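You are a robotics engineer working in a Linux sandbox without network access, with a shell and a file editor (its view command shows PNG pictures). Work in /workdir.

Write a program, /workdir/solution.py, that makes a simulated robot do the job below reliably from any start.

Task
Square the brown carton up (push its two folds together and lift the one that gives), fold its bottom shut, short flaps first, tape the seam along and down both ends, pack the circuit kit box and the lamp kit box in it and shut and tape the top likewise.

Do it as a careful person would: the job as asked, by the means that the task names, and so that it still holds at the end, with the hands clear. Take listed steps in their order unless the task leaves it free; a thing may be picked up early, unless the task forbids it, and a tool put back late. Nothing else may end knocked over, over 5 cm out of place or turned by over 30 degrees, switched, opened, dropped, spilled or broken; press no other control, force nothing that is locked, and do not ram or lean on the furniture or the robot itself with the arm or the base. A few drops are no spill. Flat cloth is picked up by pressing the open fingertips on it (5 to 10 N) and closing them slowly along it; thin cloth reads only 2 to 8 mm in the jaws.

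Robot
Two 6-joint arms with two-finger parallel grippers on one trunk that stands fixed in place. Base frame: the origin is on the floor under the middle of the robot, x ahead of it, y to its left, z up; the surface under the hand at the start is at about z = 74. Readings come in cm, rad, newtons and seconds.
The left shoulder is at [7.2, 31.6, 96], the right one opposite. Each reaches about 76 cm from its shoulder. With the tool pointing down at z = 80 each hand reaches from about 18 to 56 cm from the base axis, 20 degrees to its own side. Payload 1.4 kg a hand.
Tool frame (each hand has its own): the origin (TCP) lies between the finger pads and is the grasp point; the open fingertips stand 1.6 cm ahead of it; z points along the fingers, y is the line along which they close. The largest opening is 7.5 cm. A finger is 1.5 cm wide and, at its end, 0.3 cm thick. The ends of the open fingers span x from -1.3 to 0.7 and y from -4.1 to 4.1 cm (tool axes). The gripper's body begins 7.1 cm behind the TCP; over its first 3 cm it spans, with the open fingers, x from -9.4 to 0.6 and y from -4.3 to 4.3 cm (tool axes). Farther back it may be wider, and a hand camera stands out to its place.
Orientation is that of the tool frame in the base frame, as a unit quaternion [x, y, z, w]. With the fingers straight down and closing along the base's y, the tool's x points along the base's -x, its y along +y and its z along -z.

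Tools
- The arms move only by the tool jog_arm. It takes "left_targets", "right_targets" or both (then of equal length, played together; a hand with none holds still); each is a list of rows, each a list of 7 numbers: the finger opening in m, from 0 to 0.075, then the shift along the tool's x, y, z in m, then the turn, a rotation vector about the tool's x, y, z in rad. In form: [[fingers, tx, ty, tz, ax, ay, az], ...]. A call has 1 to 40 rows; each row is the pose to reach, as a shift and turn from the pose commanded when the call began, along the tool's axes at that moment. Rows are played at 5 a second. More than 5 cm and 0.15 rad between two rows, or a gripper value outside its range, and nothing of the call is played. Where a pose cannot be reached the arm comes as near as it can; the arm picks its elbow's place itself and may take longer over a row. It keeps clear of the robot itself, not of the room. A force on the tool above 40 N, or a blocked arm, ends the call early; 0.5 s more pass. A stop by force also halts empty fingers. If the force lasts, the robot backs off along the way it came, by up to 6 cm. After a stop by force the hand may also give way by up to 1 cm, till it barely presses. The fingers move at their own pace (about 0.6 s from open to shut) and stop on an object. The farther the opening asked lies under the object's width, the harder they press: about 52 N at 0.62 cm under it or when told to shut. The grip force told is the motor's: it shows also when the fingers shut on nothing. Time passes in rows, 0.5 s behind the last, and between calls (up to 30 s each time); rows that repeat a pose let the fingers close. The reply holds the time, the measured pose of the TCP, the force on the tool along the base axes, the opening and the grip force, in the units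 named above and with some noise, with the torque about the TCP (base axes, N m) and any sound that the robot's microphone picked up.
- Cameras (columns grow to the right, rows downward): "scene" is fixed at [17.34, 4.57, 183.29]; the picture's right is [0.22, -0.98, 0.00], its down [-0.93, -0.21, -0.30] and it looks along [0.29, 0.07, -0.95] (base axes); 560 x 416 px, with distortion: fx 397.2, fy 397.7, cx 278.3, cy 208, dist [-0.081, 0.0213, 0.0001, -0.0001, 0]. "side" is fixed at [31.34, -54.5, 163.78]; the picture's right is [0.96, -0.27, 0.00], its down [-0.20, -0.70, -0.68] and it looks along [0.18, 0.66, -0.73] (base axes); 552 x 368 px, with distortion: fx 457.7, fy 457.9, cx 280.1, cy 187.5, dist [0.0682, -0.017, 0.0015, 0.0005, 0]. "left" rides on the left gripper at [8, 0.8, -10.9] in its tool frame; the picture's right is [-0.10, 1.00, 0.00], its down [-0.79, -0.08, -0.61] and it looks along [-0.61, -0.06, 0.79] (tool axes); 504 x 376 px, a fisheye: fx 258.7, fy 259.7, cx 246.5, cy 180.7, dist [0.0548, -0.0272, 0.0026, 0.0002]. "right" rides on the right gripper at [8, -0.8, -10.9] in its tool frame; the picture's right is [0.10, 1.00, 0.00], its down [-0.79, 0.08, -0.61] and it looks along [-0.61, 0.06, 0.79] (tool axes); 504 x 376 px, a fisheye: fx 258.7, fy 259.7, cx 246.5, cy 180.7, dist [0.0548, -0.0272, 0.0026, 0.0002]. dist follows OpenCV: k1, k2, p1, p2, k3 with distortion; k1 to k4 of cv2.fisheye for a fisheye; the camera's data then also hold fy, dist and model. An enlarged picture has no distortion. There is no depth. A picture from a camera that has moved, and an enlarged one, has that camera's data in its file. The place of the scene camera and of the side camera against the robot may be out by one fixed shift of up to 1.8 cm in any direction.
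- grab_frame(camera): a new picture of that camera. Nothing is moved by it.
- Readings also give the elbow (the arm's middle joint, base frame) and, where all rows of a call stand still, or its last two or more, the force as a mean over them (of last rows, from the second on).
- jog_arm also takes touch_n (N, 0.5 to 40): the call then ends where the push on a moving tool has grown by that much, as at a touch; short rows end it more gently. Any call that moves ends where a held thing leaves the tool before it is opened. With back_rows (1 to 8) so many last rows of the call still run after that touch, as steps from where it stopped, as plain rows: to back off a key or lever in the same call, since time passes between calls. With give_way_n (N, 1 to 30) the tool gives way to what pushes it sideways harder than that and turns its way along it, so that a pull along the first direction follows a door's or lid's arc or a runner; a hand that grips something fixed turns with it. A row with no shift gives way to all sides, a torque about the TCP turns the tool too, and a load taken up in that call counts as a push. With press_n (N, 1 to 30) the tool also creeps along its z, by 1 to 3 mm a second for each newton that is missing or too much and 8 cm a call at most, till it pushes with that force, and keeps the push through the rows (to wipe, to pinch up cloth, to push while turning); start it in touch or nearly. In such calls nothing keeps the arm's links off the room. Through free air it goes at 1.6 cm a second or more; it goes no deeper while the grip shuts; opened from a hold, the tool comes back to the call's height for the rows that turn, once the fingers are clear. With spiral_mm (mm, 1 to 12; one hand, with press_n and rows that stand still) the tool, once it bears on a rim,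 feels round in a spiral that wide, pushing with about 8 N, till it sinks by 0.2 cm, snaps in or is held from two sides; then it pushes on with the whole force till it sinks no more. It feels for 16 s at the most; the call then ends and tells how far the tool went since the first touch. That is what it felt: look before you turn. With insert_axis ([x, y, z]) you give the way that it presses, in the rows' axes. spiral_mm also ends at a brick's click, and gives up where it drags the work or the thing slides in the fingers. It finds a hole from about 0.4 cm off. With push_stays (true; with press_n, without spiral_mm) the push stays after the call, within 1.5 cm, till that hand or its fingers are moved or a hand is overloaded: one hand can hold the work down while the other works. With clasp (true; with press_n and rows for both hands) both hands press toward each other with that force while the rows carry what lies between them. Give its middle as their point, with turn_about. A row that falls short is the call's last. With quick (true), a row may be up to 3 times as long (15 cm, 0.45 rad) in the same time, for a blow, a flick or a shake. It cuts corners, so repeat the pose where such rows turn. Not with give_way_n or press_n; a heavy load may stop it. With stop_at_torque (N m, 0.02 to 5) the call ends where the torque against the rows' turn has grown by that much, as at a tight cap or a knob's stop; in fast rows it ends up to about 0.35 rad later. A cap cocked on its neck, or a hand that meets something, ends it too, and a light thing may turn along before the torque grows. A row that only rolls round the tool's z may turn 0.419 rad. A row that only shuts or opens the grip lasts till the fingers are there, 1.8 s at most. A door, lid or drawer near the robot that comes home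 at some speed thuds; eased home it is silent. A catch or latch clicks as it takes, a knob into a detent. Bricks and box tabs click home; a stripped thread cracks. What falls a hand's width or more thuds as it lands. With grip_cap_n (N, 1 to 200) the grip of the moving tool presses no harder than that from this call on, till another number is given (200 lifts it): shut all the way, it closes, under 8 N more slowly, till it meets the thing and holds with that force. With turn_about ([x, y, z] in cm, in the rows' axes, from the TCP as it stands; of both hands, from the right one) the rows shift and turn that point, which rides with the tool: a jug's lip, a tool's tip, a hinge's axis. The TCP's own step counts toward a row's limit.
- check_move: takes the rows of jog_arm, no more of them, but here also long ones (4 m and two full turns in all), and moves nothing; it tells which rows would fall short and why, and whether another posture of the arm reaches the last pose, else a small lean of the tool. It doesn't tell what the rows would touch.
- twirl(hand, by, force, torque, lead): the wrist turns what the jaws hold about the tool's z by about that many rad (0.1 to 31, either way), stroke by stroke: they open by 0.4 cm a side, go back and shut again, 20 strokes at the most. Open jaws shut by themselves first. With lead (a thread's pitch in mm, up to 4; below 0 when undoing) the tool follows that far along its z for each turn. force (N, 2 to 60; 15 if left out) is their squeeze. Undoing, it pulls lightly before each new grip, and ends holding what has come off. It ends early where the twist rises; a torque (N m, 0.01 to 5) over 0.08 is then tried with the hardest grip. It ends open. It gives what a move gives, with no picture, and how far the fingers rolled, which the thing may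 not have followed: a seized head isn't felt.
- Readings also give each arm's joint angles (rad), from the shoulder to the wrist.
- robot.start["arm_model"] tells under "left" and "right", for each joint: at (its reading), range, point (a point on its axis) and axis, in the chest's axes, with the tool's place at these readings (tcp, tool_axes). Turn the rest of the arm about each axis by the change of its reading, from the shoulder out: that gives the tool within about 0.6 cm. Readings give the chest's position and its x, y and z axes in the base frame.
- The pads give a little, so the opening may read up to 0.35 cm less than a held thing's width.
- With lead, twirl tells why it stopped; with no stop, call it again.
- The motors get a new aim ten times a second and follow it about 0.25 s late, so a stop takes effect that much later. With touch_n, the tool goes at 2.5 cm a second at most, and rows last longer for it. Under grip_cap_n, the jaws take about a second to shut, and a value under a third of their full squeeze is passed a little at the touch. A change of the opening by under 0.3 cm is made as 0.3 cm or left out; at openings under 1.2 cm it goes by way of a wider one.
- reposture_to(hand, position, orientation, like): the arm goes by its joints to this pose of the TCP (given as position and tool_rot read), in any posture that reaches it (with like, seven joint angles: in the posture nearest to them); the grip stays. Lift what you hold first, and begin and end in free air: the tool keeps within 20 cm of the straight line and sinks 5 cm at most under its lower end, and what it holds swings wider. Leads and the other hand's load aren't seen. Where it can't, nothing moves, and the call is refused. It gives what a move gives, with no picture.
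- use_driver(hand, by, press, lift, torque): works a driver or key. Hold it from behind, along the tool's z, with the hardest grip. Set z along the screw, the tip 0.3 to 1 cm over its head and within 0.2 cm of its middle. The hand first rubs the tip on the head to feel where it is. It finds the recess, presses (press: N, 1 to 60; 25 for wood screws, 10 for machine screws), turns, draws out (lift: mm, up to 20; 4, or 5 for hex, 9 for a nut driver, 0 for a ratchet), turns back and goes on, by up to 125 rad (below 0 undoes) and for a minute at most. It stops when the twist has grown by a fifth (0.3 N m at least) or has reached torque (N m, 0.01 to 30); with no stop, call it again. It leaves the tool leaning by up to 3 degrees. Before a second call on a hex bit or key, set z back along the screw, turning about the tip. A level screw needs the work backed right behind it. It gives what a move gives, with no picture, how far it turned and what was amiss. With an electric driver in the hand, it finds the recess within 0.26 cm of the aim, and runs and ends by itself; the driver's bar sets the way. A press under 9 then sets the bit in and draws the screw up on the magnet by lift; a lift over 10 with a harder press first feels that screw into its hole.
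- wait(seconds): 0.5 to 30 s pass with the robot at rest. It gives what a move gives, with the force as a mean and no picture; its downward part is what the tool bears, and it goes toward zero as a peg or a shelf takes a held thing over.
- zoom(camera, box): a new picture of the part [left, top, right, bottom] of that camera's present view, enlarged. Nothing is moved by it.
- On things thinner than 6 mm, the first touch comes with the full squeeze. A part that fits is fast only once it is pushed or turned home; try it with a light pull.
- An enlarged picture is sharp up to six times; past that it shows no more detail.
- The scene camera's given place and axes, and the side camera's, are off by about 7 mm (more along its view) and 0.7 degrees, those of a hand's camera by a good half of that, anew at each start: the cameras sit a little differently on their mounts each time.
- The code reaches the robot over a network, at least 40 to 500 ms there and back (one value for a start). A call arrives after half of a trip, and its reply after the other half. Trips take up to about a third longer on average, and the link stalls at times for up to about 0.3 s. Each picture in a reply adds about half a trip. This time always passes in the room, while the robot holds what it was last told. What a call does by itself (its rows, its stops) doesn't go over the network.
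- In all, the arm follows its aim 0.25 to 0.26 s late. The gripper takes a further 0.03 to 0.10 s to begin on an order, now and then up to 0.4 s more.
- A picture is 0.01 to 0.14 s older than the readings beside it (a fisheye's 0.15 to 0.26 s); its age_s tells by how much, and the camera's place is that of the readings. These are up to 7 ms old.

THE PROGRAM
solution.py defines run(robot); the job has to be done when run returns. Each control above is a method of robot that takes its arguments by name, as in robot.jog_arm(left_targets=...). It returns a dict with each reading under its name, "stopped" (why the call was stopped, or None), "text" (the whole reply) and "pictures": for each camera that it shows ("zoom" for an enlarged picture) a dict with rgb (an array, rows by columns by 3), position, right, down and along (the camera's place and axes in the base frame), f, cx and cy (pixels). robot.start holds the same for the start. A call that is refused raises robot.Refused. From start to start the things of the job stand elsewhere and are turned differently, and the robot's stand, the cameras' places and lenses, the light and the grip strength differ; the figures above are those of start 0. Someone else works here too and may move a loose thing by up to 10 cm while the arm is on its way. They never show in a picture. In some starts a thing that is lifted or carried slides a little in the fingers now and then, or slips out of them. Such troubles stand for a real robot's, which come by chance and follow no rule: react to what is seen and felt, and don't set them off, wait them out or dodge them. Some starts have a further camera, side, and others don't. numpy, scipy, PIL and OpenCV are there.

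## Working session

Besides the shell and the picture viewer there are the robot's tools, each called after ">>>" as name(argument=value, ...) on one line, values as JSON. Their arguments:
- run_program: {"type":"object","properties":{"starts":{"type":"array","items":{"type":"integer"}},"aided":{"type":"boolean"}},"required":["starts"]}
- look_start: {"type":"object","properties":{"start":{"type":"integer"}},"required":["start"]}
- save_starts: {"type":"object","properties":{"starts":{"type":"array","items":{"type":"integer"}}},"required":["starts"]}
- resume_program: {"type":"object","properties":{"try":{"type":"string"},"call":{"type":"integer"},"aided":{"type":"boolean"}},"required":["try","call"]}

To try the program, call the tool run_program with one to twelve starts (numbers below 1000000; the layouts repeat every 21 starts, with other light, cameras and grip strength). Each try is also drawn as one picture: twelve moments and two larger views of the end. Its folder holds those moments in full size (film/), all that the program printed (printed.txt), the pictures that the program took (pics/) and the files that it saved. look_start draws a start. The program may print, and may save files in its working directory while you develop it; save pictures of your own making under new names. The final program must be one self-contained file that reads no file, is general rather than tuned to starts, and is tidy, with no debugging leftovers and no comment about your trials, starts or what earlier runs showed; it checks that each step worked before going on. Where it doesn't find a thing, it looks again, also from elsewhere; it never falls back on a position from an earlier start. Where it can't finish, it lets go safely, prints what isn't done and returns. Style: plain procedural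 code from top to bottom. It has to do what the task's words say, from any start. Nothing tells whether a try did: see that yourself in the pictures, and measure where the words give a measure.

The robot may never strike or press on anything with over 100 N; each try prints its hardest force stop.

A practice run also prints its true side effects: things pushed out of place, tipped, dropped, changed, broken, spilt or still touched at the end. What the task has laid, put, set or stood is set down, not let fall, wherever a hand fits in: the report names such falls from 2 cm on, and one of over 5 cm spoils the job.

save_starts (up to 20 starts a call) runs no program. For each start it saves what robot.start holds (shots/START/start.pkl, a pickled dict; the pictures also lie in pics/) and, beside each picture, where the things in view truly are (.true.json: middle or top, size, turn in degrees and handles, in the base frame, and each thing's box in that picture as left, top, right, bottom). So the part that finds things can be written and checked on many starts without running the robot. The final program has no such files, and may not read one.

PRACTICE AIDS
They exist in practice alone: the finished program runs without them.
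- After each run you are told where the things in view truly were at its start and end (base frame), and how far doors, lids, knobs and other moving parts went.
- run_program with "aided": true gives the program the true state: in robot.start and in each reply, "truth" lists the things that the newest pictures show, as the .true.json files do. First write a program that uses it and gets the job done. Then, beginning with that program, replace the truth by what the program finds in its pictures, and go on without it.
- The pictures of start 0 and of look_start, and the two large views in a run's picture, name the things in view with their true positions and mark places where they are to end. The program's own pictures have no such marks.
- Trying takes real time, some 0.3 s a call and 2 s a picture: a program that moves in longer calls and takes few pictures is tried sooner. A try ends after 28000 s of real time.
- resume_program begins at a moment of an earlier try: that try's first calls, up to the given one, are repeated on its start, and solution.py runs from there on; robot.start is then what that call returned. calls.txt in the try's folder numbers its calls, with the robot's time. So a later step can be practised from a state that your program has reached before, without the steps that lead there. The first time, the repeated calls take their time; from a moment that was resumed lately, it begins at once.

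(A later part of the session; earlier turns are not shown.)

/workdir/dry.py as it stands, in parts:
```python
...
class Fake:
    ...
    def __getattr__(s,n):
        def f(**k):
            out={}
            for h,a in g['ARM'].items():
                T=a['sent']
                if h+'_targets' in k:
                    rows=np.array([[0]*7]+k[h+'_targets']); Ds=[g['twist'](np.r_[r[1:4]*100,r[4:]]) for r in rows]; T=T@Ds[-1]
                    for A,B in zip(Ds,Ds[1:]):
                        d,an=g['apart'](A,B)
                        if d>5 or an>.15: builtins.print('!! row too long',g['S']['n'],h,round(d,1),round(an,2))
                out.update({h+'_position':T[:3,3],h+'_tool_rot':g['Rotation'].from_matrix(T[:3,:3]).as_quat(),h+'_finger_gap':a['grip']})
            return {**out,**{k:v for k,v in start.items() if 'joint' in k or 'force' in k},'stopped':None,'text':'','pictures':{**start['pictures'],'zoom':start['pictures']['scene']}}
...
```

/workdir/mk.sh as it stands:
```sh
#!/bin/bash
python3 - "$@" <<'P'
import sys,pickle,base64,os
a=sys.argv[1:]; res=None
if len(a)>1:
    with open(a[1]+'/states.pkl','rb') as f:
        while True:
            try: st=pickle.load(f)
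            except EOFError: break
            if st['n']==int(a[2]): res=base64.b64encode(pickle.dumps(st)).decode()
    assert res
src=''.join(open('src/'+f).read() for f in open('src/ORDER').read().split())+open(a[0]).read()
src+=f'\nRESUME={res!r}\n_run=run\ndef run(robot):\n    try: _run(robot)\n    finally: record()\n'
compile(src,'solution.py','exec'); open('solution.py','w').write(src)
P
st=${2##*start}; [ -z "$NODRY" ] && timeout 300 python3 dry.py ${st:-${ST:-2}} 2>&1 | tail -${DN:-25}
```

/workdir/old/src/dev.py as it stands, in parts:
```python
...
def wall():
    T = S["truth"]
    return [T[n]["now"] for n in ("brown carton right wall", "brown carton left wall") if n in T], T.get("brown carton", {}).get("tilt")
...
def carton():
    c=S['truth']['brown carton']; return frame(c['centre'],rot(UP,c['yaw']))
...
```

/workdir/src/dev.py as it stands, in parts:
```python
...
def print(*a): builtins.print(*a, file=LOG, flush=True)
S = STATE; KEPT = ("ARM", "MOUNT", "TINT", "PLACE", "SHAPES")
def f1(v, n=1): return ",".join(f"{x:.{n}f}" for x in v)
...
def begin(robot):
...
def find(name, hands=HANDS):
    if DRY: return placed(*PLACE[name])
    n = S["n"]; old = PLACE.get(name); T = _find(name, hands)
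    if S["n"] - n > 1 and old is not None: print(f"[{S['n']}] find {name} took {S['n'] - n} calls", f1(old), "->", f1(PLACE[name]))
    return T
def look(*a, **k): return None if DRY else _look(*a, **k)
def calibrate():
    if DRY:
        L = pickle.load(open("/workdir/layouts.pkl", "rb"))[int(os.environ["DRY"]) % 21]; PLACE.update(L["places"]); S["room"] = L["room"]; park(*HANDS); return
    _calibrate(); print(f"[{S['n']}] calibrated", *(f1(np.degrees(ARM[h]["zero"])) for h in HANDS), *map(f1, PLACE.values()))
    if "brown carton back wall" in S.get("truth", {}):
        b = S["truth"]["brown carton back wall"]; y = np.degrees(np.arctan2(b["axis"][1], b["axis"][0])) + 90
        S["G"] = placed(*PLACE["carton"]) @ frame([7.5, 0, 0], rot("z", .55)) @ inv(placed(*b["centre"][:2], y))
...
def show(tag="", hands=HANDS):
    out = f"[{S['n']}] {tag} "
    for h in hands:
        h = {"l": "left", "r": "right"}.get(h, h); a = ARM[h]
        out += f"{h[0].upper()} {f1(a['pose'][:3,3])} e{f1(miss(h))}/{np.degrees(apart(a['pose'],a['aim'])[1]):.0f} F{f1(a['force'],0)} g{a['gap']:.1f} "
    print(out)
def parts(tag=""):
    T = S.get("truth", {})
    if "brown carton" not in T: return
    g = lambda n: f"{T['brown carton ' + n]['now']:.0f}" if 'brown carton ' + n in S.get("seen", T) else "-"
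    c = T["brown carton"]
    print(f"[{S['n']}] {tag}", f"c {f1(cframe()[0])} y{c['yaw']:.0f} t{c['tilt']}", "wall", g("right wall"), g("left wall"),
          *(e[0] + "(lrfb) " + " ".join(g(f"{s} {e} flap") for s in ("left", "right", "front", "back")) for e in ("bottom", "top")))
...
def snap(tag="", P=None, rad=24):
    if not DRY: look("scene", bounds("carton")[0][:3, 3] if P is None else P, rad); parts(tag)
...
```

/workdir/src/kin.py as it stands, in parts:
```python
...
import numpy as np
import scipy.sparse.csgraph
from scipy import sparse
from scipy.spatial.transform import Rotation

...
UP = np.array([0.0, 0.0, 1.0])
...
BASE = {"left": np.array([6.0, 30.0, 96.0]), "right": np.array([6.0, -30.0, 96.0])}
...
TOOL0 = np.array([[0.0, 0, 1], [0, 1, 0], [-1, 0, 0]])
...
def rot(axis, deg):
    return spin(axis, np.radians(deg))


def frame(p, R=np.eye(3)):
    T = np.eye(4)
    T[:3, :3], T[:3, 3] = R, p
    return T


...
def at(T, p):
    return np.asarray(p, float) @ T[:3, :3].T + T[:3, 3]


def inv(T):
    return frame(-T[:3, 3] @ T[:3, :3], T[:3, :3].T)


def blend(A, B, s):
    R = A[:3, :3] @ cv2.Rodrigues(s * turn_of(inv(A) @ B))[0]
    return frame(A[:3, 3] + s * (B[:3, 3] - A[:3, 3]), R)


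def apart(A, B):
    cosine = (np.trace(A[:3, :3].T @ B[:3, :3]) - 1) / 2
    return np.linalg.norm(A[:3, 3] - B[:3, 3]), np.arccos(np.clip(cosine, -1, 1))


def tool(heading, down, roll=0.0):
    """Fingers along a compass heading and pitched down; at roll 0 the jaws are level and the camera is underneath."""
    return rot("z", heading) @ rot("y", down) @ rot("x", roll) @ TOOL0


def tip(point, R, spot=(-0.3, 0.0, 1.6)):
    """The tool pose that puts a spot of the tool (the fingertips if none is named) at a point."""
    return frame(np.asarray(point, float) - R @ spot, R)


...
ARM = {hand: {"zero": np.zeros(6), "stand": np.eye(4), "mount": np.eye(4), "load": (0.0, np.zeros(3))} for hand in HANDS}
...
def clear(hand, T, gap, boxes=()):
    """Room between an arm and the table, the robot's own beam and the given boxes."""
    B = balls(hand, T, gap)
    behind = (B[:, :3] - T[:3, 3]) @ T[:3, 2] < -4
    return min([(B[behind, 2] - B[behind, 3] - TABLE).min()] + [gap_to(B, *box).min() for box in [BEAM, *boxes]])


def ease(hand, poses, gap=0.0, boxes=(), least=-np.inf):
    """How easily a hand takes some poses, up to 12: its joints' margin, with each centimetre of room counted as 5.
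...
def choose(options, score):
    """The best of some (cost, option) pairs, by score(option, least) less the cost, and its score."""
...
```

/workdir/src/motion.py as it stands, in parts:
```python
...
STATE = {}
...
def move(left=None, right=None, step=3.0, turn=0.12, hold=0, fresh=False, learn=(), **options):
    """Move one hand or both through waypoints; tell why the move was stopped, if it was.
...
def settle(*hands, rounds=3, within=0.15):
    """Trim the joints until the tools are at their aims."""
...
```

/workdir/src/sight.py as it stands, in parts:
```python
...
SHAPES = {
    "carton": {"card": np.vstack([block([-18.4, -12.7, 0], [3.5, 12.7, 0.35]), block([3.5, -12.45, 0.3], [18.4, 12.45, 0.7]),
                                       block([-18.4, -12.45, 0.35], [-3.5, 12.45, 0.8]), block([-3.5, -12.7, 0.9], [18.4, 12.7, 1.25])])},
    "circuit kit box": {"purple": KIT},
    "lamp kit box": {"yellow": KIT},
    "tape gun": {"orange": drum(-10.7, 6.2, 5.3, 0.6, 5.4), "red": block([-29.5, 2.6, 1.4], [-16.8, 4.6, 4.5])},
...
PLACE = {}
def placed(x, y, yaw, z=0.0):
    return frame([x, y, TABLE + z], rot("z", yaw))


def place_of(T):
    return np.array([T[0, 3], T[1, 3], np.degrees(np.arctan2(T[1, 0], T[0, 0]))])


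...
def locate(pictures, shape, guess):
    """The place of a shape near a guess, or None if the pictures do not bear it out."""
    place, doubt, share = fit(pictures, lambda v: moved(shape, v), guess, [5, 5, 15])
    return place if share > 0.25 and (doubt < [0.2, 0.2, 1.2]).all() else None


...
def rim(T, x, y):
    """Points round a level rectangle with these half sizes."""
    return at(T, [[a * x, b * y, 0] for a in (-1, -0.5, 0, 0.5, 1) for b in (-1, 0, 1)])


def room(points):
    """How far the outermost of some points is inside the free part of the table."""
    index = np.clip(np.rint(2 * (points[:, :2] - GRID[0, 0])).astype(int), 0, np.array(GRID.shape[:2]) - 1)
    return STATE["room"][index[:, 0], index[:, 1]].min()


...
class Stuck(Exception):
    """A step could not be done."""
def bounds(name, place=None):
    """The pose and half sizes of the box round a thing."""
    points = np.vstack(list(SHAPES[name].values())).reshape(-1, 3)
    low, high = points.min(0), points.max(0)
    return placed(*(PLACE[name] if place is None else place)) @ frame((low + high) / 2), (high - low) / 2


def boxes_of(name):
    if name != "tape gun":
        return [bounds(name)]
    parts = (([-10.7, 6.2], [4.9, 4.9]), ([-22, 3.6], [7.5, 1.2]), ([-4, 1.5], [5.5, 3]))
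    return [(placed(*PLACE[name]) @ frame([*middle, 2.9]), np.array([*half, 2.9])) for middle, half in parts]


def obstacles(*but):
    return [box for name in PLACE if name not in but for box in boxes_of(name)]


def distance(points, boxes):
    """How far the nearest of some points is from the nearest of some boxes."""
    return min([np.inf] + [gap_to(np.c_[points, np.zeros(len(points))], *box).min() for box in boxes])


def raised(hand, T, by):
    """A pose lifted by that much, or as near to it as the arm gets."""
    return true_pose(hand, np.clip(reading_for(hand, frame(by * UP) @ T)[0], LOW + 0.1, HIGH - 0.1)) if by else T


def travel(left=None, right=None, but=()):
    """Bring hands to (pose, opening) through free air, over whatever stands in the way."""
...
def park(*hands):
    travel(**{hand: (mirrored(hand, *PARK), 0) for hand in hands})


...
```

```bash
cd /workdir; python3 - <<'P'
s=open('src/kin.py').read()
s=s.replace("import scipy.sparse.csgraph\nfrom scipy import sparse\n","")
open('src/kin.py','w').write(s)
P
echo "kin.py motion.py sight.py dev.py kits.py square.py steps.py" > src/ORDER
cat > src/kits.py <<'P'


# ---------------------------------------------------------------- kit boxes

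KITS = ("circuit kit box", "lamp kit box")


def expect(condition, trouble):
    if not condition:
        raise Stuck(trouble)


def confirm(name, hand):
    """Look at a thing from a hand that hovers over it; tell whether it is still where it was."""
    place = locate([look(hand)], SHAPES[name], PLACE[name])
    print("  confirm", name, None if place is None else f1(place - PLACE[name], 2)) #D
    if place is None or (np.abs(place - PLACE[name]) > [2, 2, 10]).any():
        return False
    PLACE[name] = place
    return True


def take(hand, name, grasp, opening, width):
    """Close a hand on a thing that lies on the table; tell whether it is held."""
    travel(**{hand: (raised(hand, placed(*PLACE[name]) @ grasp, 7), opening)})
    if not confirm(name, hand):
        return False
    T = placed(*PLACE[name]) @ grasp
    move(**{hand: raised(hand, T, 5.5)}, step=1, hold=1, learn=[hand])
    stopped = move(**{hand: T}, step=0.8, hold=1, touch_n=22)
    if not stopped:
        settle(hand, rounds=1, within=0.3)
        move(**{hand: (T, 0)}, hold=4)
        show("gripped", [hand]) #D
        if abs(ARM[hand]["gap"] - width) < 0.6:
            return True
        move(**{hand: (T, opening)}, hold=3)
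    move(**{hand: raised(hand, T, 7)}, step=1.5, fresh=True)
    return False


def let_go(hand, opening, rise=7):
    T = ARM[hand]["aim"]
    ARM[hand]["load"] = (0.0, np.zeros(3))
    move(**{hand: T})
    move(**{hand: (T, opening)}, hold=3)
    move(**{hand: raised(hand, T, rise)}, step=1.5, fresh=True)


def kit_grasp(flip, pitch, along):
    return frame([0, 0, 0], rot("z", flip)) @ frame([along, 0, 3.9], tool(0, pitch))


def kit_rim(T):
    return rim(T @ frame(3 * UP), 8, 2.4)


def shift_kit(name, unfit):
    """Carry a kit box low over the table, to the place that unfit(place) finds least fault with."""
    A, others = find(name), obstacles(name)
    grasps = [((90 - pitch) / 15 + abs(along) / 2, (hand, kit_grasp(flip, pitch, along)))
              for hand in HANDS for flip in (0, 180) for pitch in (85, 70, 55, 45, 35) for along in (0, -3, -5.5)]
    (hand, grasp), easy = choose(grasps, lambda g, least: ease(g[0], [A @ g[1], frame(3 * UP) @ A @ g[1]], 7.5, others, least))
    expect(easy > 0, f"the {name} is out of reach")

    def score(place, least):
        B = placed(*place)
        fits = min(5 * room(kit_rim(B)), 3 * distance(kit_rim(B), others) - 3)
        if fits < least:
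            return fits
        return min(fits, ease(hand, [B @ grasp], 7.5, others, least)) - unfit(place, least)

    turned = place_of(A @ frame([0, 0, 0], grasp[:3, :3] @ TOOL0.T))[2]
    options = []
    for x, y in itertools.product(range(30, 72, 3), range(-60, 62, 3)):
        outward = np.degrees(np.arctan2(y - BASE[hand][1], x - BASE[hand][0]))
        for turn in ((outward + off - turned + 180) % 360 - 180 for off in (0, -30, 30)):
            options.append((np.hypot(*(A[:2, 3] - [x, y])) / 12 + abs(turn) / 90, (x, y, PLACE[name][2] + turn)))
    place, fits = choose(options, score)
    print("shift", name, hand, f1(PLACE[name]), "->", f1(place), "margin", round(easy), round(fits), f1(grasp[:3, 3]), f1(grasp[:3, 2])) #D
    if not take(hand, name, grasp, 7.3, 4.7):
        return
    STATE["busy"] = name #D
    A, B = placed(*PLACE[name]), placed(*place)
    way = [placed(*(PLACE[name] + s * (place - PLACE[name]))) for s in np.linspace(0, 1, 9)]
    height = 2.5 if min(distance(kit_rim(frame(2 * UP) @ T), others) for T in way) > 1.2 else 8.5
    ARM[hand]["load"] = (2.0, inv(grasp)[:3, 3])
    move(**{hand: [raised(hand, T @ grasp, height) for T in way] + [raised(hand, B @ grasp, 1.2)]}, step=2, hold=1, fresh=True)
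    show("carried", [hand]) #D
    move(**{hand: raised(hand, B @ grasp, -0.1)}, step=0.5, hold=1, learn=[hand])
    let_go(hand, 7.3)
    PLACE[name] = np.array(place, float)
    STATE["busy"] = None #D
P
cat > src/square.py <<'P'


# ---------------------------------------------------------------- squaring up

OUTER_PAD = np.array([0.6, -3.75, 1.6])
SIGN = {"left": -1, "right": 1}


def on_sheet(C, hand, height, press=0.0):
    """Shut fingertips on the flat carton."""
    k = SIGN[hand]
    return C @ tip([13 * k, -3, height], tool(90 + 45 * k, 48, 90 * k)), 0, -press * UP


def backstop(C, x, height, push=0.0):
    """The left fingertips by the left fold."""
    return C @ tip([x, -2, height], tool(35, 48, -90), (-0.9, 0, 1.6)), 0, push * C[:3, 0]


def cage(C, x, height, tilt, push=0.0, press=0.0):
    """The open right hand with one pad by the right fold and the other fingertip over the back wall."""
    return C @ tip([x, -2, height], rot("y", tilt) @ tool(90, 65), OUTER_PAD), 7.5, C[:3, :3] @ [-push, 0, -press], OUTER_PAD


def opened(C, angle, push=0.0, press=0.0):
    a = np.radians(angle)
    return cage(C, 3.2 + 15 * np.cos(a) + 0.3 * np.sin(a), 15 * np.sin(a) - 1.1, 15, push, press)


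def backstop_room(C, boxes, least=-np.inf):
    return ease("left", [backstop(C, x, h)[0] for x, h in ((-18, 0.4), (-21, 1.5), (-26, 9))], 0, boxes, least)


def squaring_place():
    """Where the flat carton is best squared up: where it lies, unless a place nearby is much better."""
    now, gun = PLACE["carton"], boxes_of("tape gun")

    def score(place, least):
        C = placed(*place)
        fits = min(5 * room(rim(C @ frame([0, 3.5, 0]), 18.4, 9.2)) + 5, 5 * distance(rim(C, 18.4, 12.7), gun))
        if fits > least:
            fits = min(fits, backstop_room(C, gun, least))
        if fits > least:
            fits = min(fits, ease("right", [cage(C, 20, 1, 10)[0], opened(C, 90)[0], opened(C, 135)[0]], 7.5, gun, least))
        if fits > least:
            fits = min(fits, ease("right", [frame(-out * C[:3, 1]) @ C @ LYING @ FLAP_PINCH for out in (0, 6)], 4, gun, least))
        return fits

    options = [(4 + np.hypot(x - now[0], y - now[1]) / 8 + abs(yaw - now[2]) / 30, (x, y, yaw))
               for x in range(42, 59, 2) for y in range(-27, 12, 3) for yaw in range(-135, -65, 10)]
    place, fits = choose([(0, tuple(now))] + options, score)
    print("square at", f1(now), "->", f1(place), "margin", round(fits)) #D
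    return np.array(place, float)


def make_room(place):
    """Set aside the kit boxes that are in the way of the carton and of the left hand."""
    C, now = placed(*place), placed(*PLACE["carton"])
    way = [blend(now, C, s) for s in (0, 0.5, 1)]

    def in_the_way(name, place):
        box = [bounds(name, place)]
        free = min(clear("left", backstop(C, x, h)[0], 0, box) for x, h in ((-18, 0.4), (-21, 1.5), (-26, 9)))
        if apart(now, C)[0] + apart(now, C)[1] > 0.01:
            free = min([free] + [min(distance(rim(T, 18.4, 12.7), box), clear("left", on_sheet(T, "left", 0.8)[0], 0, box)) for T in way])
        return max(0, 1.5 - free)

    for _ in range(5):
        names = [name for name in KITS if in_the_way(name, PLACE[name]) > 0.5]
        if not names:
            return
        name = max(names, key=lambda name: np.linalg.norm(PLACE[name][:2] - place[:2]))
        shift_kit(name, lambda spot, least: 8 * in_the_way(name, spot))
    raise Stuck("the kit boxes could not be set aside")


def drag(place):
    """Slide the flat carton to a place under the fingertips."""
    A, B = placed(*PLACE["carton"]), placed(*place)
    travel(**{hand: on_sheet(A, hand, 4)[:2] for hand in HANDS})
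    move(**{hand: on_sheet(A, hand, 1.5) for hand in HANDS}, step=1, hold=1)
    move(**{hand: on_sheet(A, hand, 0.8, 10) for hand in HANDS}, step=0.5, hold=2, learn=HANDS)
    for s in (1 / 3, 2 / 3, 1):
        move(**{hand: on_sheet(blend(A, B, s), hand, 0.8, 10) for hand in HANDS}, step=1, hold=1, learn=HANDS)
    settle(*HANDS, rounds=2)
    move(**{hand: on_sheet(B, hand, 5) for hand in HANDS}, step=1, fresh=True)
    PLACE["carton"] = place


def open_up(C, height):
    """Push the folds together and lift the right one; tell whether it gave."""
    def span():
        return np.linalg.norm(at(ARM["left"]["pose"], [-0.9, 0, 1.6]) - at(ARM["right"]["pose"], OUTER_PAD))

    def tell(tag): print(S["n"], tag, 'L', f1(at(inv(C)@ARM['left']['pose'],[-.9,0,1.6]),2), 'R', f1(at(inv(C)@ARM['right']['pose'],OUTER_PAD),2), 'd', round(span(),2), 'F', f1(ARM['left']['force']@C[:3,:3],0), f1(ARM['right']['force']@C[:3,:3],0)) #D
    travel(left=backstop(C, -20, 3)[:2], right=cage(C, 20, 4, 10)[:2])
    move(left=backstop(C, -19.5, 0.7), right=cage(C, 19.5, 1.2, 10), step=1, hold=1)
    move(left=backstop(C, -18.8, 0.35), right=cage(C, 18.8, height, 10), step=0.5, hold=1, learn=HANDS)
    settle(*HANDS, within=0.08)
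    tell("near") #D
    move(left=backstop(C, -18.4, 0.35, 6), right=cage(C, 18.4, height, 10, 6), step=0.3, hold=2)
    tell("touch") #D
    move(left=backstop(C, -18.4, 0.35, 18), right=cage(C, 18.4, height, 10, 18), step=0.4, hold=2)
    tell("squeeze"); snap() #D
    move(left=backstop(C, -18.4, 0.35, 25), right=cage(C, 18.1, 3.5, 10, 25, 2), step=0.4, hold=2)
    tell("lift"); snap() #D
    move(left=backstop(C, -18.4, 0.35, 25), right=cage(C, 16.9, 7, 10, 25, 4), step=0.4, hold=2)
    tell("lift"); snap() #D
    for angle, push in ((45, 14), (65, 10), (85, 8), (100, 7)):
        move(left=backstop(C, -18.4, 0.35, push), right=[opened(C, a, push, 0.4 * push) for a in (angle - 10, angle)], step=0.8, hold=1)
        tell(angle); snap() #D
    move(left=[backstop(C, -21, 1.5), backstop(C, -26, 9), backstop(C, -28, 18)], right=opened(C, 100, 3, 8), fresh=True)
    tell("left"); snap() #D
    for angle in (118, 135):
        move(right=[opened(C, a, 3, 8) for a in (angle - 9, angle)], step=0.8, hold=2)
        tell(angle); snap() #D
    move(right=[frame(0.06 * (135 - a) * UP) @ opened(C, a)[0] for a in (125, 110, 95, 80, 65)], step=1.5, fresh=True)
    snap("end") #D


LYING = frame([-7.45, 0, 7.65])
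FLAP_PINCH = frame([0, -9, 7.65], rot("x", -20) @ tool(120, 0, -90))
P
cat > e47.py <<'P'
def run(robot):
    begin(robot); calibrate()
    place=squaring_place(); make_room(place)
    if np.abs(place-PLACE["carton"]).max()>.01: drag(place); park(*HANDS)
    C=find("carton"); parts()
    open_up(C,.9)
P
./mk.sh e47.py; for s in 0 1 3 4 5 6 7 8 9 10 11 12 13 14 15 16 17 18 19 20; do echo "== $s"; ( time python3 dry.py $s ) 2>&1 | grep -v "^user\|^sys\|^$" | tail -8 | cut -c1-170; done
```

```text
square at 46.2,-2.5,-104.0 -> 48.0,0.0,-95.0 margin 12
shift circuit kit box left 49.1,32.4,18.0 -> 39.0,57.0,39.3 margin 12 12 0.0,0.0,3.9 0.1,0.0,-1.0
Traceback (most recent call last):
  File "/workdir/dry.py", line 24, in <module>
    g['run'](r); builtins.print('dry ok, calls to',g['S']['n'])
    ~~~~~~~~^^^
  File "<string>", line 1044, in run
  File "<string>", line 1036, in run
  File "<string>", line 983, in make_room
  File "<string>", line 898, in shift_kit
  File "<string>", line 843, in take
  File "<string>", line 832, in confirm
  File "<string>", line 571, in locate
  File "<string>", line 556, in fit
  File "<string>", line 518, in outline
  File "<string>", line 440, in project
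TypeError: 'NoneType' object is not subscriptable
== 0
  File "<string>", line 843, in take
  File "<string>", line 832, in confirm
  File "<string>", line 571, in locate
  File "<string>", line 556, in fit
  File "<string>", line 518, in outline
  File "<string>", line 440, in project
TypeError: 'NoneType' object is not subscriptable
real	0m1.154s
== 1
square at 53.6,-16.6,-59.0 -> 53.6,-16.6,-59.0 margin 8
!! [1] right margin 2.7 clear 2.9 [ -6.  68.  30.  66.  23. -32.]
dry ok, calls to 16
real	0m1.504s
== 3
  File "<string>", line 843, in take
  File "<string>", line 832, in confirm
  File "<string>", line 571, in locate
  File "<string>", line 556, in fit
  File "<string>", line 518, in outline
  File "<string>", line 440, in project
TypeError: 'NoneType' object is not subscriptable
real	0m0.937s
== 4
  File "<string>", line 843, in take
  File "<string>", line 832, in confirm
  File "<string>", line 571, in locate
  File "<string>", line 556, in fit
  File "<string>", line 518, in outline
  File "<string>", line 440, in project
TypeError: 'NoneType' object is not subscriptable
real	0m1.010s
== 5
  File "<string>", line 843, in take
  File "<string>", line 832, in confirm
  File "<string>", line 571, in locate
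  File "<string>", line 556, in fit
  File "<string>", line 518, in outline
  File "<string>", line 440, in project
TypeError: 'NoneType' object is not subscriptable
real	0m0.708s
== 6
  File "<string>", line 843, in take
  File "<string>", line 832, in confirm
  File "<string>", line 571, in locate
  File "<string>", line 556, in fit
  File "<string>", line 518, in outline
  File "<string>", line 440, in project
TypeError: 'NoneType' object is not subscriptable
real	0m1.579s
== 7
  File "<string>", line 843, in take
  File "<string>", line 832, in confirm
  File "<string>", line 571, in locate
  File "<string>", line 556, in fit
  File "<string>", line 518, in outline
  File "<string>", line 440, in project
TypeError: 'NoneType' object is not subscriptable
real	0m1.762s
== 8
  File "<string>", line 843, in take
  File "<string>", line 832, in confirm
  File "<string>", line 571, in locate
  File "<string>", line 556, in fit
  File "<string>", line 518, in outline
  File "<string>", line 440, in project
TypeError: 'NoneType' object is not subscriptable
real	0m2.593s
== 9
  File "<string>", line 843, in take
  File "<string>", line 832, in confirm
  File "<string>", line 571, in locate
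  File "<string>", line 556, in fit
  File "<string>", line 518, in outline
  File "<string>", line 440, in project
TypeError: 'NoneType' object is not subscriptable
real	0m2.092s
== 10
square at 50.7,-4.8,-82.0 -> 50.7,-4.8,-82.0 margin 12
dry ok, calls to 16
real	0m1.720s
== 11
  File "<string>", line 843, in take
  File "<string>", line 832, in confirm
  File "<string>", line 571, in locate
  File "<string>", line 556, in fit
  File "<string>", line 518, in outline
  File "<string>", line 440, in project
TypeError: 'NoneType' object is not subscriptable
real	0m1.356s
== 12
  File "<string>", line 843, in take
  File "<string>", line 832, in confirm
  File "<string>", line 571, in locate
  File "<string>", line 556, in fit
  File "<string>", line 518, in outline
  File "<string>", line 440, in project
TypeError: 'NoneType' object is not subscriptable
real	0m1.495s
== 13
  File "<string>", line 843, in take
  File "<string>", line 832, in confirm
  File "<string>", line 571, in locate
  File "<string>", line 556, in fit
  File "<string>", line 518, in outline
  File "<string>", line 440, in project
TypeError: 'NoneType' object is not subscriptable
real	0m1.497s
== 14
  File "<string>", line 843, in take
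  File "<string>", line 832, in confirm
  File "<string>", line 571, in locate
  File "<string>", line 556, in fit
  File "<string>", line 518, in outline
  File "<string>", line 440, in project
TypeError: 'NoneType' object is not subscriptable
real	0m1.806s
== 15
  File "<string>", line 843, in take
  File "<string>", line 832, in confirm
  File "<string>", line 571, in locate
  File "<string>", line 556, in fit
  File "<string>", line 518, in outline
  File "<string>", line 440, in project
TypeError: 'NoneType' object is not subscriptable
real	0m1.642s
== 16
!! [0] right margin 1.1 clear 11.6 [25.  6. 87. 87.  0. 24.]
square at 44.7,-23.9,-117.0 -> 44.7,-23.9,-117.0 margin 8
!! [12] left margin -5.1 clear 4.2 [-17.  71.  14.  74. -37. -32.]
dry ok, calls to 16
real	0m1.666s
== 17
  File "<string>", line 843, in take
  File "<string>", line 832, in confirm
  File "<string>", line 571, in locate
  File "<string>", line 556, in fit
  File "<string>", line 518, in outline
  File "<string>", line 440, in project
TypeError: 'NoneType' object is not subscriptable
real	0m1.785s
== 18
  File "<string>", line 843, in take
  File "<string>", line 832, in confirm
  File "<string>", line 571, in locate
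  File "<string>", line 556, in fit
  File "<string>", line 518, in outline
  File "<string>", line 440, in project
TypeError: 'NoneType' object is not subscriptable
real	0m1.552s
== 19
  File "<string>", line 843, in take
  File "<string>", line 832, in confirm
  File "<string>", line 571, in locate
  File "<string>", line 556, in fit
  File "<string>", line 518, in outline
  File "<string>", line 440, in project
TypeError: 'NoneType' object is not subscriptable
real	0m1.611s
== 20
Traceback (most recent call last):
  File "/workdir/dry.py", line 5, in <module>
    start=pickle.load(open(f'/workdir/shots/{st}/start.pkl','rb'))
                      ~~~~^^^^^^^^^^^^^^^^^^^^^^^^^^^^^^^^^^^^^^^
FileNotFoundError: [Errno 2] No such file or directory: '/workdir/shots/20/start.pkl'
real	0m1.079s
```

>>> save_starts(starts=[20])

```text
shots/20: start.pkl, pics/000_scene.true.json, pics/000_right.true.json, pics/000_left.true.json, pics/000_side.true.json
```

```bash
cd /workdir; python3 - <<'P'
s=open('src/dev.py').read()
s=s.replace("def look(*a, **k): return","_locate = locate\ndef locate(p, s, g): return np.array(g, float) if DRY else _locate(p, s, g)\ndef look(*a, **k): return")
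open('src/dev.py','w').write(s)
s=open('dry.py').read()
s=s.replace("h+'_finger_gap':a['grip']}","h+'_finger_gap':a['grip'] if a['grip']>.1 or not g['S'].get('width') else g['S']['width']}")
open('dry.py','w').write(s)
s=open('src/kits.py').read()
s=s.replace('''    travel(**{hand: (raised(hand, placed(*PLACE[name]) @ grasp, 7), opening)})''','''    STATE.update(busy=name, width=width) #D
    travel(**{hand: (raised(hand, placed(*PLACE[name]) @ grasp, 7), opening)})''')
s=s.replace('''    STATE["busy"] = name #D\n''','').replace('''STATE["busy"] = None #D''','''STATE.update(busy=None, width=0) #D''')
open('src/kits.py','w').write(s)
P
cat > all.sh <<'P'
#!/bin/bash
export OMP_NUM_THREADS=1
for s in ${@:-$(seq 0 20)}; do echo "== $s"; python3 dry.py $s 2>&1 | tail -${DN:-12} | cut -c1-150; done
P
chmod +x all.sh; NODRY=1 ./mk.sh e47.py; time ./all.sh
```

```text
== 0
shift circuit kit box left 64.4,25.7,-12.0 -> 66.0,30.0,30.0 margin 12 11 0.0,0.0,3.9 0.6,0.0,-0.8
shift circuit kit box left 64.4,25.7,-12.0 -> 66.0,30.0,30.0 margin 12 11 0.0,0.0,3.9 0.6,0.0,-0.8
shift circuit kit box left 64.4,25.7,-12.0 -> 66.0,30.0,30.0 margin 12 11 0.0,0.0,3.9 0.6,0.0,-0.8
shift circuit kit box left 64.4,25.7,-12.0 -> 66.0,30.0,30.0 margin 12 11 0.0,0.0,3.9 0.6,0.0,-0.8
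Traceback (most recent call last):
  File "/workdir/dry.py", line 24, in <module>
    g['run'](r); builtins.print('dry ok, calls to',g['S']['n'])
    ~~~~~~~~^^^
  File "<string>", line 1046, in run
  File "<string>", line 1038, in run
  File "<string>", line 986, in make_room
Stuck: the kit boxes could not be set aside
== 1
square at 53.6,-16.6,-59.0 -> 53.6,-16.6,-59.0 margin 8
!! [1] right margin 2.7 clear 2.9 [ -6.  68.  30.  66.  23. -32.]
dry ok, calls to 16
== 2
shift circuit kit box left 49.1,32.4,18.0 -> 39.0,57.0,39.3 margin 12 12 0.0,0.0,3.9 0.1,0.0,-1.0
shift circuit kit box left 49.1,32.4,18.0 -> 39.0,57.0,39.3 margin 12 12 0.0,0.0,3.9 0.1,0.0,-1.0
shift circuit kit box left 49.1,32.4,18.0 -> 39.0,57.0,39.3 margin 12 12 0.0,0.0,3.9 0.1,0.0,-1.0
shift circuit kit box left 49.1,32.4,18.0 -> 39.0,57.0,39.3 margin 12 12 0.0,0.0,3.9 0.1,0.0,-1.0
Traceback (most recent call last):
  File "/workdir/dry.py", line 24, in <module>
    g['run'](r); builtins.print('dry ok, calls to',g['S']['n'])
    ~~~~~~~~^^^
  File "<string>", line 1046, in run
  File "<string>", line 1038, in run
  File "<string>", line 986, in make_room
Stuck: the kit boxes could not be set aside
== 3
shift lamp kit box left 50.0,35.8,173.0 -> 51.0,42.0,164.9 margin 4 12 5.5,-0.0,3.9 -0.1,0.0,-1.0
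shift lamp kit box left 50.0,35.8,173.0 -> 51.0,42.0,164.9 margin 4 12 5.5,-0.0,3.9 -0.1,0.0,-1.0
shift lamp kit box left 50.0,35.8,173.0 -> 51.0,42.0,164.9 margin 4 12 5.5,-0.0,3.9 -0.1,0.0,-1.0
shift lamp kit box left 50.0,35.8,173.0 -> 51.0,42.0,164.9 margin 4 12 5.5,-0.0,3.9 -0.1,0.0,-1.0
Traceback (most recent call last):
  File "/workdir/dry.py", line 24, in <module>
    g['run'](r); builtins.print('dry ok, calls to',g['S']['n'])
    ~~~~~~~~^^^
  File "<string>", line 1046, in run
  File "<string>", line 1038, in run
  File "<string>", line 986, in make_room
Stuck: the kit boxes could not be set aside
== 4
shift circuit kit box left 52.8,20.5,-151.0 -> 39.0,21.0,-165.3 margin 12 12 0.0,0.0,3.9 -0.1,0.0,-1.0
shift circuit kit box left 52.8,20.5,-151.0 -> 39.0,21.0,-165.3 margin 12 12 0.0,0.0,3.9 -0.1,0.0,-1.0
shift circuit kit box left 52.8,20.5,-151.0 -> 39.0,21.0,-165.3 margin 12 12 0.0,0.0,3.9 -0.1,0.0,-1.0
shift circuit kit box left 52.8,20.5,-151.0 -> 39.0,21.0,-165.3 margin 12 12 0.0,0.0,3.9 -0.1,0.0,-1.0
Traceback (most recent call last):
  File "/workdir/dry.py", line 24, in <module>
    g['run'](r); builtins.print('dry ok, calls to',g['S']['n'])
    ~~~~~~~~^^^
  File "<string>", line 1046, in run
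  File "<string>", line 1038, in run
  File "<string>", line 986, in make_room
Stuck: the kit boxes could not be set aside
== 5
shift circuit kit box left 50.2,19.4,28.0 -> 39.0,27.0,24.8 margin 12 12 0.0,0.0,3.9 0.1,0.0,-1.0
shift circuit kit box left 50.2,19.4,28.0 -> 39.0,27.0,24.8 margin 12 12 0.0,0.0,3.9 0.1,0.0,-1.0
shift circuit kit box left 50.2,19.4,28.0 -> 39.0,27.0,24.8 margin 12 12 0.0,0.0,3.9 0.1,0.0,-1.0
shift circuit kit box left 50.2,19.4,28.0 -> 39.0,27.0,24.8 margin 12 12 0.0,0.0,3.9 0.1,0.0,-1.0
Traceback (most recent call last):
  File "/workdir/dry.py", line 24, in <module>
    g['run'](r); builtins.print('dry ok, calls to',g['S']['n'])
    ~~~~~~~~^^^
  File "<string>", line 1046, in run
  File "<string>", line 1038, in run
  File "<string>", line 986, in make_room
Stuck: the kit boxes could not be set aside
== 6
shift circuit kit box left 57.8,31.5,-2.0 -> 51.0,60.0,3.7 margin 8 12 0.0,0.0,3.9 0.3,0.0,-0.9
shift circuit kit box left 57.8,31.5,-2.0 -> 51.0,60.0,3.7 margin 8 12 0.0,0.0,3.9 0.3,0.0,-0.9
shift circuit kit box left 57.8,31.5,-2.0 -> 51.0,60.0,3.7 margin 8 12 0.0,0.0,3.9 0.3,0.0,-0.9
shift circuit kit box left 57.8,31.5,-2.0 -> 51.0,60.0,3.7 margin 8 12 0.0,0.0,3.9 0.3,0.0,-0.9
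Traceback (most recent call last):
  File "/workdir/dry.py", line 24, in <module>
    g['run'](r); builtins.print('dry ok, calls to',g['S']['n'])
    ~~~~~~~~^^^
  File "<string>", line 1046, in run
  File "<string>", line 1038, in run
  File "<string>", line 986, in make_room
Stuck: the kit boxes could not be set aside
== 7
shift circuit kit box left 60.1,20.4,-3.0 -> 48.0,57.0,2.7 margin 7 12 0.0,0.0,3.9 0.3,0.0,-0.9
shift circuit kit box left 60.1,20.4,-3.0 -> 48.0,57.0,2.7 margin 7 12 0.0,0.0,3.9 0.3,0.0,-0.9
shift circuit kit box left 60.1,20.4,-3.0 -> 48.0,57.0,2.7 margin 7 12 0.0,0.0,3.9 0.3,0.0,-0.9
shift circuit kit box left 60.1,20.4,-3.0 -> 48.0,57.0,2.7 margin 7 12 0.0,0.0,3.9 0.3,0.0,-0.9
Traceback (most recent call last):
  File "/workdir/dry.py", line 24, in <module>
    g['run'](r); builtins.print('dry ok, calls to',g['S']['n'])
    ~~~~~~~~^^^
  File "<string>", line 1046, in run
  File "<string>", line 1038, in run
  File "<string>", line 986, in make_room
Stuck: the kit boxes could not be set aside
== 8
shift circuit kit box left 43.7,34.5,-5.0 -> 60.0,30.0,-30.0 margin 12 6 -5.5,0.0,3.9 0.1,0.0,-1.0
shift circuit kit box left 43.7,34.5,-5.0 -> 60.0,30.0,-30.0 margin 12 6 -5.5,0.0,3.9 0.1,0.0,-1.0
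shift circuit kit box left 43.7,34.5,-5.0 -> 60.0,30.0,-30.0 margin 12 6 -5.5,0.0,3.9 0.1,0.0,-1.0
shift circuit kit box left 43.7,34.5,-5.0 -> 60.0,30.0,-30.0 margin 12 6 -5.5,0.0,3.9 0.1,0.0,-1.0
Traceback (most recent call last):
  File "/workdir/dry.py", line 24, in <module>
    g['run'](r); builtins.print('dry ok, calls to',g['S']['n'])
    ~~~~~~~~^^^
  File "<string>", line 1046, in run
  File "<string>", line 1038, in run
  File "<string>", line 986, in make_room
Stuck: the kit boxes could not be set aside
== 9
shift circuit kit box left 49.9,18.2,165.0 -> 54.0,27.0,146.4 margin 12 10 0.0,0.0,3.9 -0.1,0.0,-1.0
shift circuit kit box left 49.9,18.2,165.0 -> 54.0,27.0,146.4 margin 12 10 0.0,0.0,3.9 -0.1,0.0,-1.0
shift circuit kit box left 49.9,18.2,165.0 -> 54.0,27.0,146.4 margin 12 10 0.0,0.0,3.9 -0.1,0.0,-1.0
shift circuit kit box left 49.9,18.2,165.0 -> 54.0,27.0,146.4 margin 12 10 0.0,0.0,3.9 -0.1,0.0,-1.0
Traceback (most recent call last):
  File "/workdir/dry.py", line 24, in <module>
    g['run'](r); builtins.print('dry ok, calls to',g['S']['n'])
    ~~~~~~~~^^^
  File "<string>", line 1046, in run
  File "<string>", line 1038, in run
  File "<string>", line 986, in make_room
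Stuck: the kit boxes could not be set aside
== 10
square at 50.7,-4.8,-82.0 -> 50.7,-4.8,-82.0 margin 12
dry ok, calls to 16
== 11
shift circuit kit box left 38.2,38.4,106.0 -> 33.0,39.0,48.4 margin 12 12 0.0,0.0,3.9 0.1,0.0,-1.0
shift circuit kit box left 38.2,38.4,106.0 -> 33.0,39.0,48.4 margin 12 12 0.0,0.0,3.9 0.1,0.0,-1.0
shift circuit kit box left 38.2,38.4,106.0 -> 33.0,39.0,48.4 margin 12 12 0.0,0.0,3.9 0.1,0.0,-1.0
shift circuit kit box left 38.2,38.4,106.0 -> 33.0,39.0,48.4 margin 12 12 0.0,0.0,3.9 0.1,0.0,-1.0
Traceback (most recent call last):
  File "/workdir/dry.py", line 24, in <module>
    g['run'](r); builtins.print('dry ok, calls to',g['S']['n'])
    ~~~~~~~~^^^
  File "<string>", line 1046, in run
  File "<string>", line 1038, in run
  File "<string>", line 986, in make_room
Stuck: the kit boxes could not be set aside
== 12
shift lamp kit box left 38.3,41.5,-58.0 -> 39.0,42.0,-10.0 margin 12 12 0.0,0.0,3.9 0.1,0.0,-1.0
shift lamp kit box left 38.3,41.5,-58.0 -> 39.0,42.0,-10.0 margin 12 12 0.0,0.0,3.9 0.1,0.0,-1.0
shift lamp kit box left 38.3,41.5,-58.0 -> 39.0,42.0,-10.0 margin 12 12 0.0,0.0,3.9 0.1,0.0,-1.0
shift lamp kit box left 38.3,41.5,-58.0 -> 39.0,42.0,-10.0 margin 12 12 0.0,0.0,3.9 0.1,0.0,-1.0
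Traceback (most recent call last):
  File "/workdir/dry.py", line 24, in <module>
    g['run'](r); builtins.print('dry ok, calls to',g['S']['n'])
    ~~~~~~~~^^^
  File "<string>", line 1046, in run
  File "<string>", line 1038, in run
  File "<string>", line 986, in make_room
Stuck: the kit boxes could not be set aside
== 13
shift circuit kit box left 49.5,23.0,2.0 -> 39.0,51.0,2.5 margin 12 12 -5.5,0.0,3.9 0.1,0.0,-1.0
shift circuit kit box left 49.5,23.0,2.0 -> 39.0,51.0,2.5 margin 12 12 -5.5,0.0,3.9 0.1,0.0,-1.0
shift circuit kit box left 49.5,23.0,2.0 -> 39.0,51.0,2.5 margin 12 12 -5.5,0.0,3.9 0.1,0.0,-1.0
shift circuit kit box left 49.5,23.0,2.0 -> 39.0,51.0,2.5 margin 12 12 -5.5,0.0,3.9 0.1,0.0,-1.0
Traceback (most recent call last):
  File "/workdir/dry.py", line 24, in <module>
    g['run'](r); builtins.print('dry ok, calls to',g['S']['n'])
    ~~~~~~~~^^^
  File "<string>", line 1046, in run
  File "<string>", line 1038, in run
  File "<string>", line 986, in make_room
Stuck: the kit boxes could not be set aside
== 14
shift circuit kit box left 65.9,0.2,-42.0 -> 69.0,3.0,-23.2 margin 12 10 -3.0,0.0,3.9 0.7,0.0,-0.7
shift circuit kit box left 65.9,0.2,-42.0 -> 69.0,3.0,-23.2 margin 12 10 -3.0,0.0,3.9 0.7,0.0,-0.7
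shift circuit kit box left 65.9,0.2,-42.0 -> 69.0,3.0,-23.2 margin 12 10 -3.0,0.0,3.9 0.7,0.0,-0.7
shift circuit kit box left 65.9,0.2,-42.0 -> 69.0,3.0,-23.2 margin 12 10 -3.0,0.0,3.9 0.7,0.0,-0.7
Traceback (most recent call last):
  File "/workdir/dry.py", line 24, in <module>
    g['run'](r); builtins.print('dry ok, calls to',g['S']['n'])
    ~~~~~~~~^^^
  File "<string>", line 1046, in run
  File "<string>", line 1038, in run
  File "<string>", line 986, in make_room
Stuck: the kit boxes could not be set aside
== 15
shift circuit kit box left 54.5,28.0,2.0 -> 51.0,57.0,1.0 margin 12 12 0.0,0.0,3.9 0.3,0.0,-0.9
shift circuit kit box left 54.5,28.0,2.0 -> 51.0,57.0,1.0 margin 12 12 0.0,0.0,3.9 0.3,0.0,-0.9
shift circuit kit box left 54.5,28.0,2.0 -> 51.0,57.0,1.0 margin 12 12 0.0,0.0,3.9 0.3,0.0,-0.9
shift circuit kit box left 54.5,28.0,2.0 -> 51.0,57.0,1.0 margin 12 12 0.0,0.0,3.9 0.3,0.0,-0.9
Traceback (most recent call last):
  File "/workdir/dry.py", line 24, in <module>
    g['run'](r); builtins.print('dry ok, calls to',g['S']['n'])
    ~~~~~~~~^^^
  File "<string>", line 1046, in run
  File "<string>", line 1038, in run
  File "<string>", line 986, in make_room
Stuck: the kit boxes could not be set aside
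== 16
!! [0] right margin 1.1 clear 11.6 [25.  6. 87. 87.  0. 24.]
square at 44.7,-23.9,-117.0 -> 44.7,-23.9,-117.0 margin 8
!! [12] left margin -5.1 clear 4.2 [-17.  71.  14.  74. -37. -32.]
dry ok, calls to 16
== 17
shift circuit kit box left 51.2,17.5,-10.0 -> 51.0,45.0,-11.6 margin 12 12 0.0,0.0,3.9 0.1,0.0,-1.0
shift circuit kit box left 51.2,17.5,-10.0 -> 51.0,45.0,-11.6 margin 12 12 0.0,0.0,3.9 0.1,0.0,-1.0
shift circuit kit box left 51.2,17.5,-10.0 -> 51.0,45.0,-11.6 margin 12 12 0.0,0.0,3.9 0.1,0.0,-1.0
shift circuit kit box left 51.2,17.5,-10.0 -> 51.0,45.0,-11.6 margin 12 12 0.0,0.0,3.9 0.1,0.0,-1.0
Traceback (most recent call last):
  File "/workdir/dry.py", line 24, in <module>
    g['run'](r); builtins.print('dry ok, calls to',g['S']['n'])
    ~~~~~~~~^^^
  File "<string>", line 1046, in run
  File "<string>", line 1038, in run
  File "<string>", line 986, in make_room
Stuck: the kit boxes could not be set aside
== 18
shift circuit kit box left 41.7,37.4,-15.0 -> 42.0,42.0,-11.6 margin 12 12 -3.0,0.0,3.9 0.1,0.0,-1.0
shift circuit kit box left 41.7,37.4,-15.0 -> 42.0,42.0,-11.6 margin 12 12 -3.0,0.0,3.9 0.1,0.0,-1.0
shift circuit kit box left 41.7,37.4,-15.0 -> 42.0,42.0,-11.6 margin 12 12 -3.0,0.0,3.9 0.1,0.0,-1.0
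shift circuit kit box left 41.7,37.4,-15.0 -> 42.0,42.0,-11.6 margin 12 12 -3.0,0.0,3.9 0.1,0.0,-1.0
Traceback (most recent call last):
  File "/workdir/dry.py", line 24, in <module>
    g['run'](r); builtins.print('dry ok, calls to',g['S']['n'])
    ~~~~~~~~^^^
  File "<string>", line 1046, in run
  File "<string>", line 1038, in run
  File "<string>", line 986, in make_room
Stuck: the kit boxes could not be set aside
== 19
shift circuit kit box left 52.8,17.5,-11.0 -> 57.0,42.0,-16.8 margin 12 12 0.0,0.0,3.9 0.3,0.0,-0.9
shift circuit kit box left 52.8,17.5,-11.0 -> 57.0,42.0,-16.8 margin 12 12 0.0,0.0,3.9 0.3,0.0,-0.9
shift circuit kit box left 52.8,17.5,-11.0 -> 57.0,42.0,-16.8 margin 12 12 0.0,0.0,3.9 0.3,0.0,-0.9
shift circuit kit box left 52.8,17.5,-11.0 -> 57.0,42.0,-16.8 margin 12 12 0.0,0.0,3.9 0.3,0.0,-0.9
Traceback (most recent call last):
  File "/workdir/dry.py", line 24, in <module>
    g['run'](r); builtins.print('dry ok, calls to',g['S']['n'])
    ~~~~~~~~^^^
  File "<string>", line 1046, in run
  File "<string>", line 1038, in run
  File "<string>", line 986, in make_room
Stuck: the kit boxes could not be set aside
== 20
shift circuit kit box left 59.6,29.6,12.0 -> 60.0,33.0,3.2 margin 12 12 0.0,0.0,3.9 0.3,0.0,-0.9
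shift circuit kit box left 59.6,29.6,12.0 -> 60.0,33.0,3.2 margin 12 12 0.0,0.0,3.9 0.3,0.0,-0.9
shift circuit kit box left 59.6,29.6,12.0 -> 60.0,33.0,3.2 margin 12 12 0.0,0.0,3.9 0.3,0.0,-0.9
shift circuit kit box left 59.6,29.6,12.0 -> 60.0,33.0,3.2 margin 12 12 0.0,0.0,3.9 0.3,0.0,-0.9
Traceback (most recent call last):
  File "/workdir/dry.py", line 24, in <module>
    g['run'](r); builtins.print('dry ok, calls to',g['S']['n'])
    ~~~~~~~~^^^
  File "<string>", line 1046, in run
  File "<string>", line 1038, in run
  File "<string>", line 986, in make_room
Stuck: the kit boxes could not be set aside
real	0m33.112s
user	0m32.247s
sys	0m0.933s
```

```bash
cd /workdir; python3 - <<'P'
s=open('dry.py').read()
s=s.replace("T=a['sent']\n","T=a['sent']; grip=k[h+'_targets'][-1][0]*100 if h+'_targets' in k else a['grip']\n")
s=s.replace("a['grip'] if a['grip']>.1 or","grip if grip>.1 or")
open('dry.py','w').write(s)
P
./mk.sh e47.py
```

```text
square at 46.2,-2.5,-104.0 -> 48.0,0.0,-95.0 margin 12
shift circuit kit box left 49.1,32.4,18.0 -> 39.0,57.0,39.3 margin 12 12 0.0,0.0,3.9 0.1,0.0,-1.0
dry ok, calls to 33
```

>>> run_program(starts=[2], aided=true)

```text
start 2: the program ran to its end; ended at 132 s after 79 calls; force stops 0; side effects: none; picture: runs/073_start2/film.png
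truly, at the start (base frame, cm): brown carton middle [48.0, 4.7, 74.2], turned -104.0 degrees; circuit kit box middle [49.1, 32.3, 77.2], turned 18.0 degrees; brown carton inside top [43.6, 5.8, 81.8], turned -104.0 degrees; lamp kit box middle [45.8, 46.6, 77.2], turned -130.0 degrees; red tape gun middle [54.0, -29.7, 76.9], turned 16.0 degrees; brown carton right bottom flap middle [35.2, -11.1, 74.4], turned to -0.0 degrees (shut 90.0, open 0.0); brown carton right wall middle [43.4, -13.2, 74.4], turned to 2.0 degrees (shut 90.0, open 0.0); brown carton back bottom flap middle [35.7, -7.6, 75.1], turned to 0.0 degrees (shut 90.0, open 0.0); brown carton back wall middle [44.3, -9.8, 75.1], turned to 178.0 degrees (shut 90.0, open 0.0); brown carton back top flap middle [52.9, -12.0, 75.1], turned to 0.0 degrees (shut 90.0, open 0.0); scrap tray middle [56.5, -63.0, 75.5], turned -90.0 degrees
truly, at the end (base frame, cm): brown carton middle [47.6, 3.5, 74.2], turned -108.0 degrees; circuit kit box middle [49.1, 32.3, 77.2], turned 18.0 degrees; brown carton inside top [43.3, 4.9, 81.8], turned -108.0 degrees; lamp kit box middle [45.8, 46.6, 77.2], turned -130.0 degrees; brown carton right bottom flap middle [35.8, -5.0, 81.8], turned to 0.1 degrees (shut 90.0, open 0.0); brown carton right wall middle [43.9, -7.6, 81.8], turned to 85.8 degrees (shut 90.0, open 0.0); brown carton back bottom flap middle [38.8, 5.3, 89.5], turned to 0.0 degrees (shut 90.0, open 0.0); brown carton back wall middle [47.2, 2.5, 89.5], turned to 94.2 degrees (shut 90.0, open 0.0); brown carton left wall middle [50.9, 13.6, 81.9], turned to 85.8 degrees (shut 90.0, open 0.0); brown carton left bottom flap middle [42.9, 16.3, 81.9], turned to 0.0 degrees (shut 90.0, open 0.0);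 brown carton right top flap middle [52.0, -10.3, 81.8], turned to -0.0 degrees (shut 90.0, open 0.0); brown carton back top flap middle [55.7, -0.3, 89.5], turned to 0.0 degrees (shut 90.0, open 0.0); brown carton left top flap middle [59.0, 10.9, 81.9], turned to 0.0 degrees (shut 90.0, open 0.0); brown carton front bottom flap middle [39.1, 6.3, 74.2], turned to 0.2 degrees (shut 90.0, open 0.0); brown carton front top flap middle [56.0, 0.7, 74.2], turned to 0.5 degrees (shut 90.0, open 0.0); carton leaflet middle [76.5, 13.9, 87.3], turned -89.0 degrees
truly, parts that move: brown carton right bottom flap turns from 90 (shut) to 0 (open) degrees: -0 at the start, -0 to 0.1 on the way, 0.1 at the end; brown carton right wall turns from 90 (shut) to 0 (open) degrees: 2 at the start, 2 to 135.1 on the way, 85.8 at the end; brown carton back bottom flap turns from 90 (shut) to 0 (open) degrees: 0 at the start, 0 to 0 on the way, 0 at the end; brown carton back wall turns from 90 (shut) to 0 (open) degrees: 178 at the start, 45 to 178 on the way, 94.2 at the end; brown carton back top flap turns from 90 (shut) to 0 (open) degrees: 0 at the start, 0 to 0 on the way, 0 at the end; brown carton front bottom flap turns from 90 (shut) to 0 (open) degrees: 0 at the start, 0 to 0.2 on the way, 0.2 at the end; brown carton left bottom flap turns from 90 (shut) to 0 (open) degrees: 0 at the start, 0 to 0 on the way, 0 at the end; brown carton left wall turns from 90 (shut) to 0 (open) degrees: 2 at the start, 2 to 135.1 on the way, 85.8 at the end
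```

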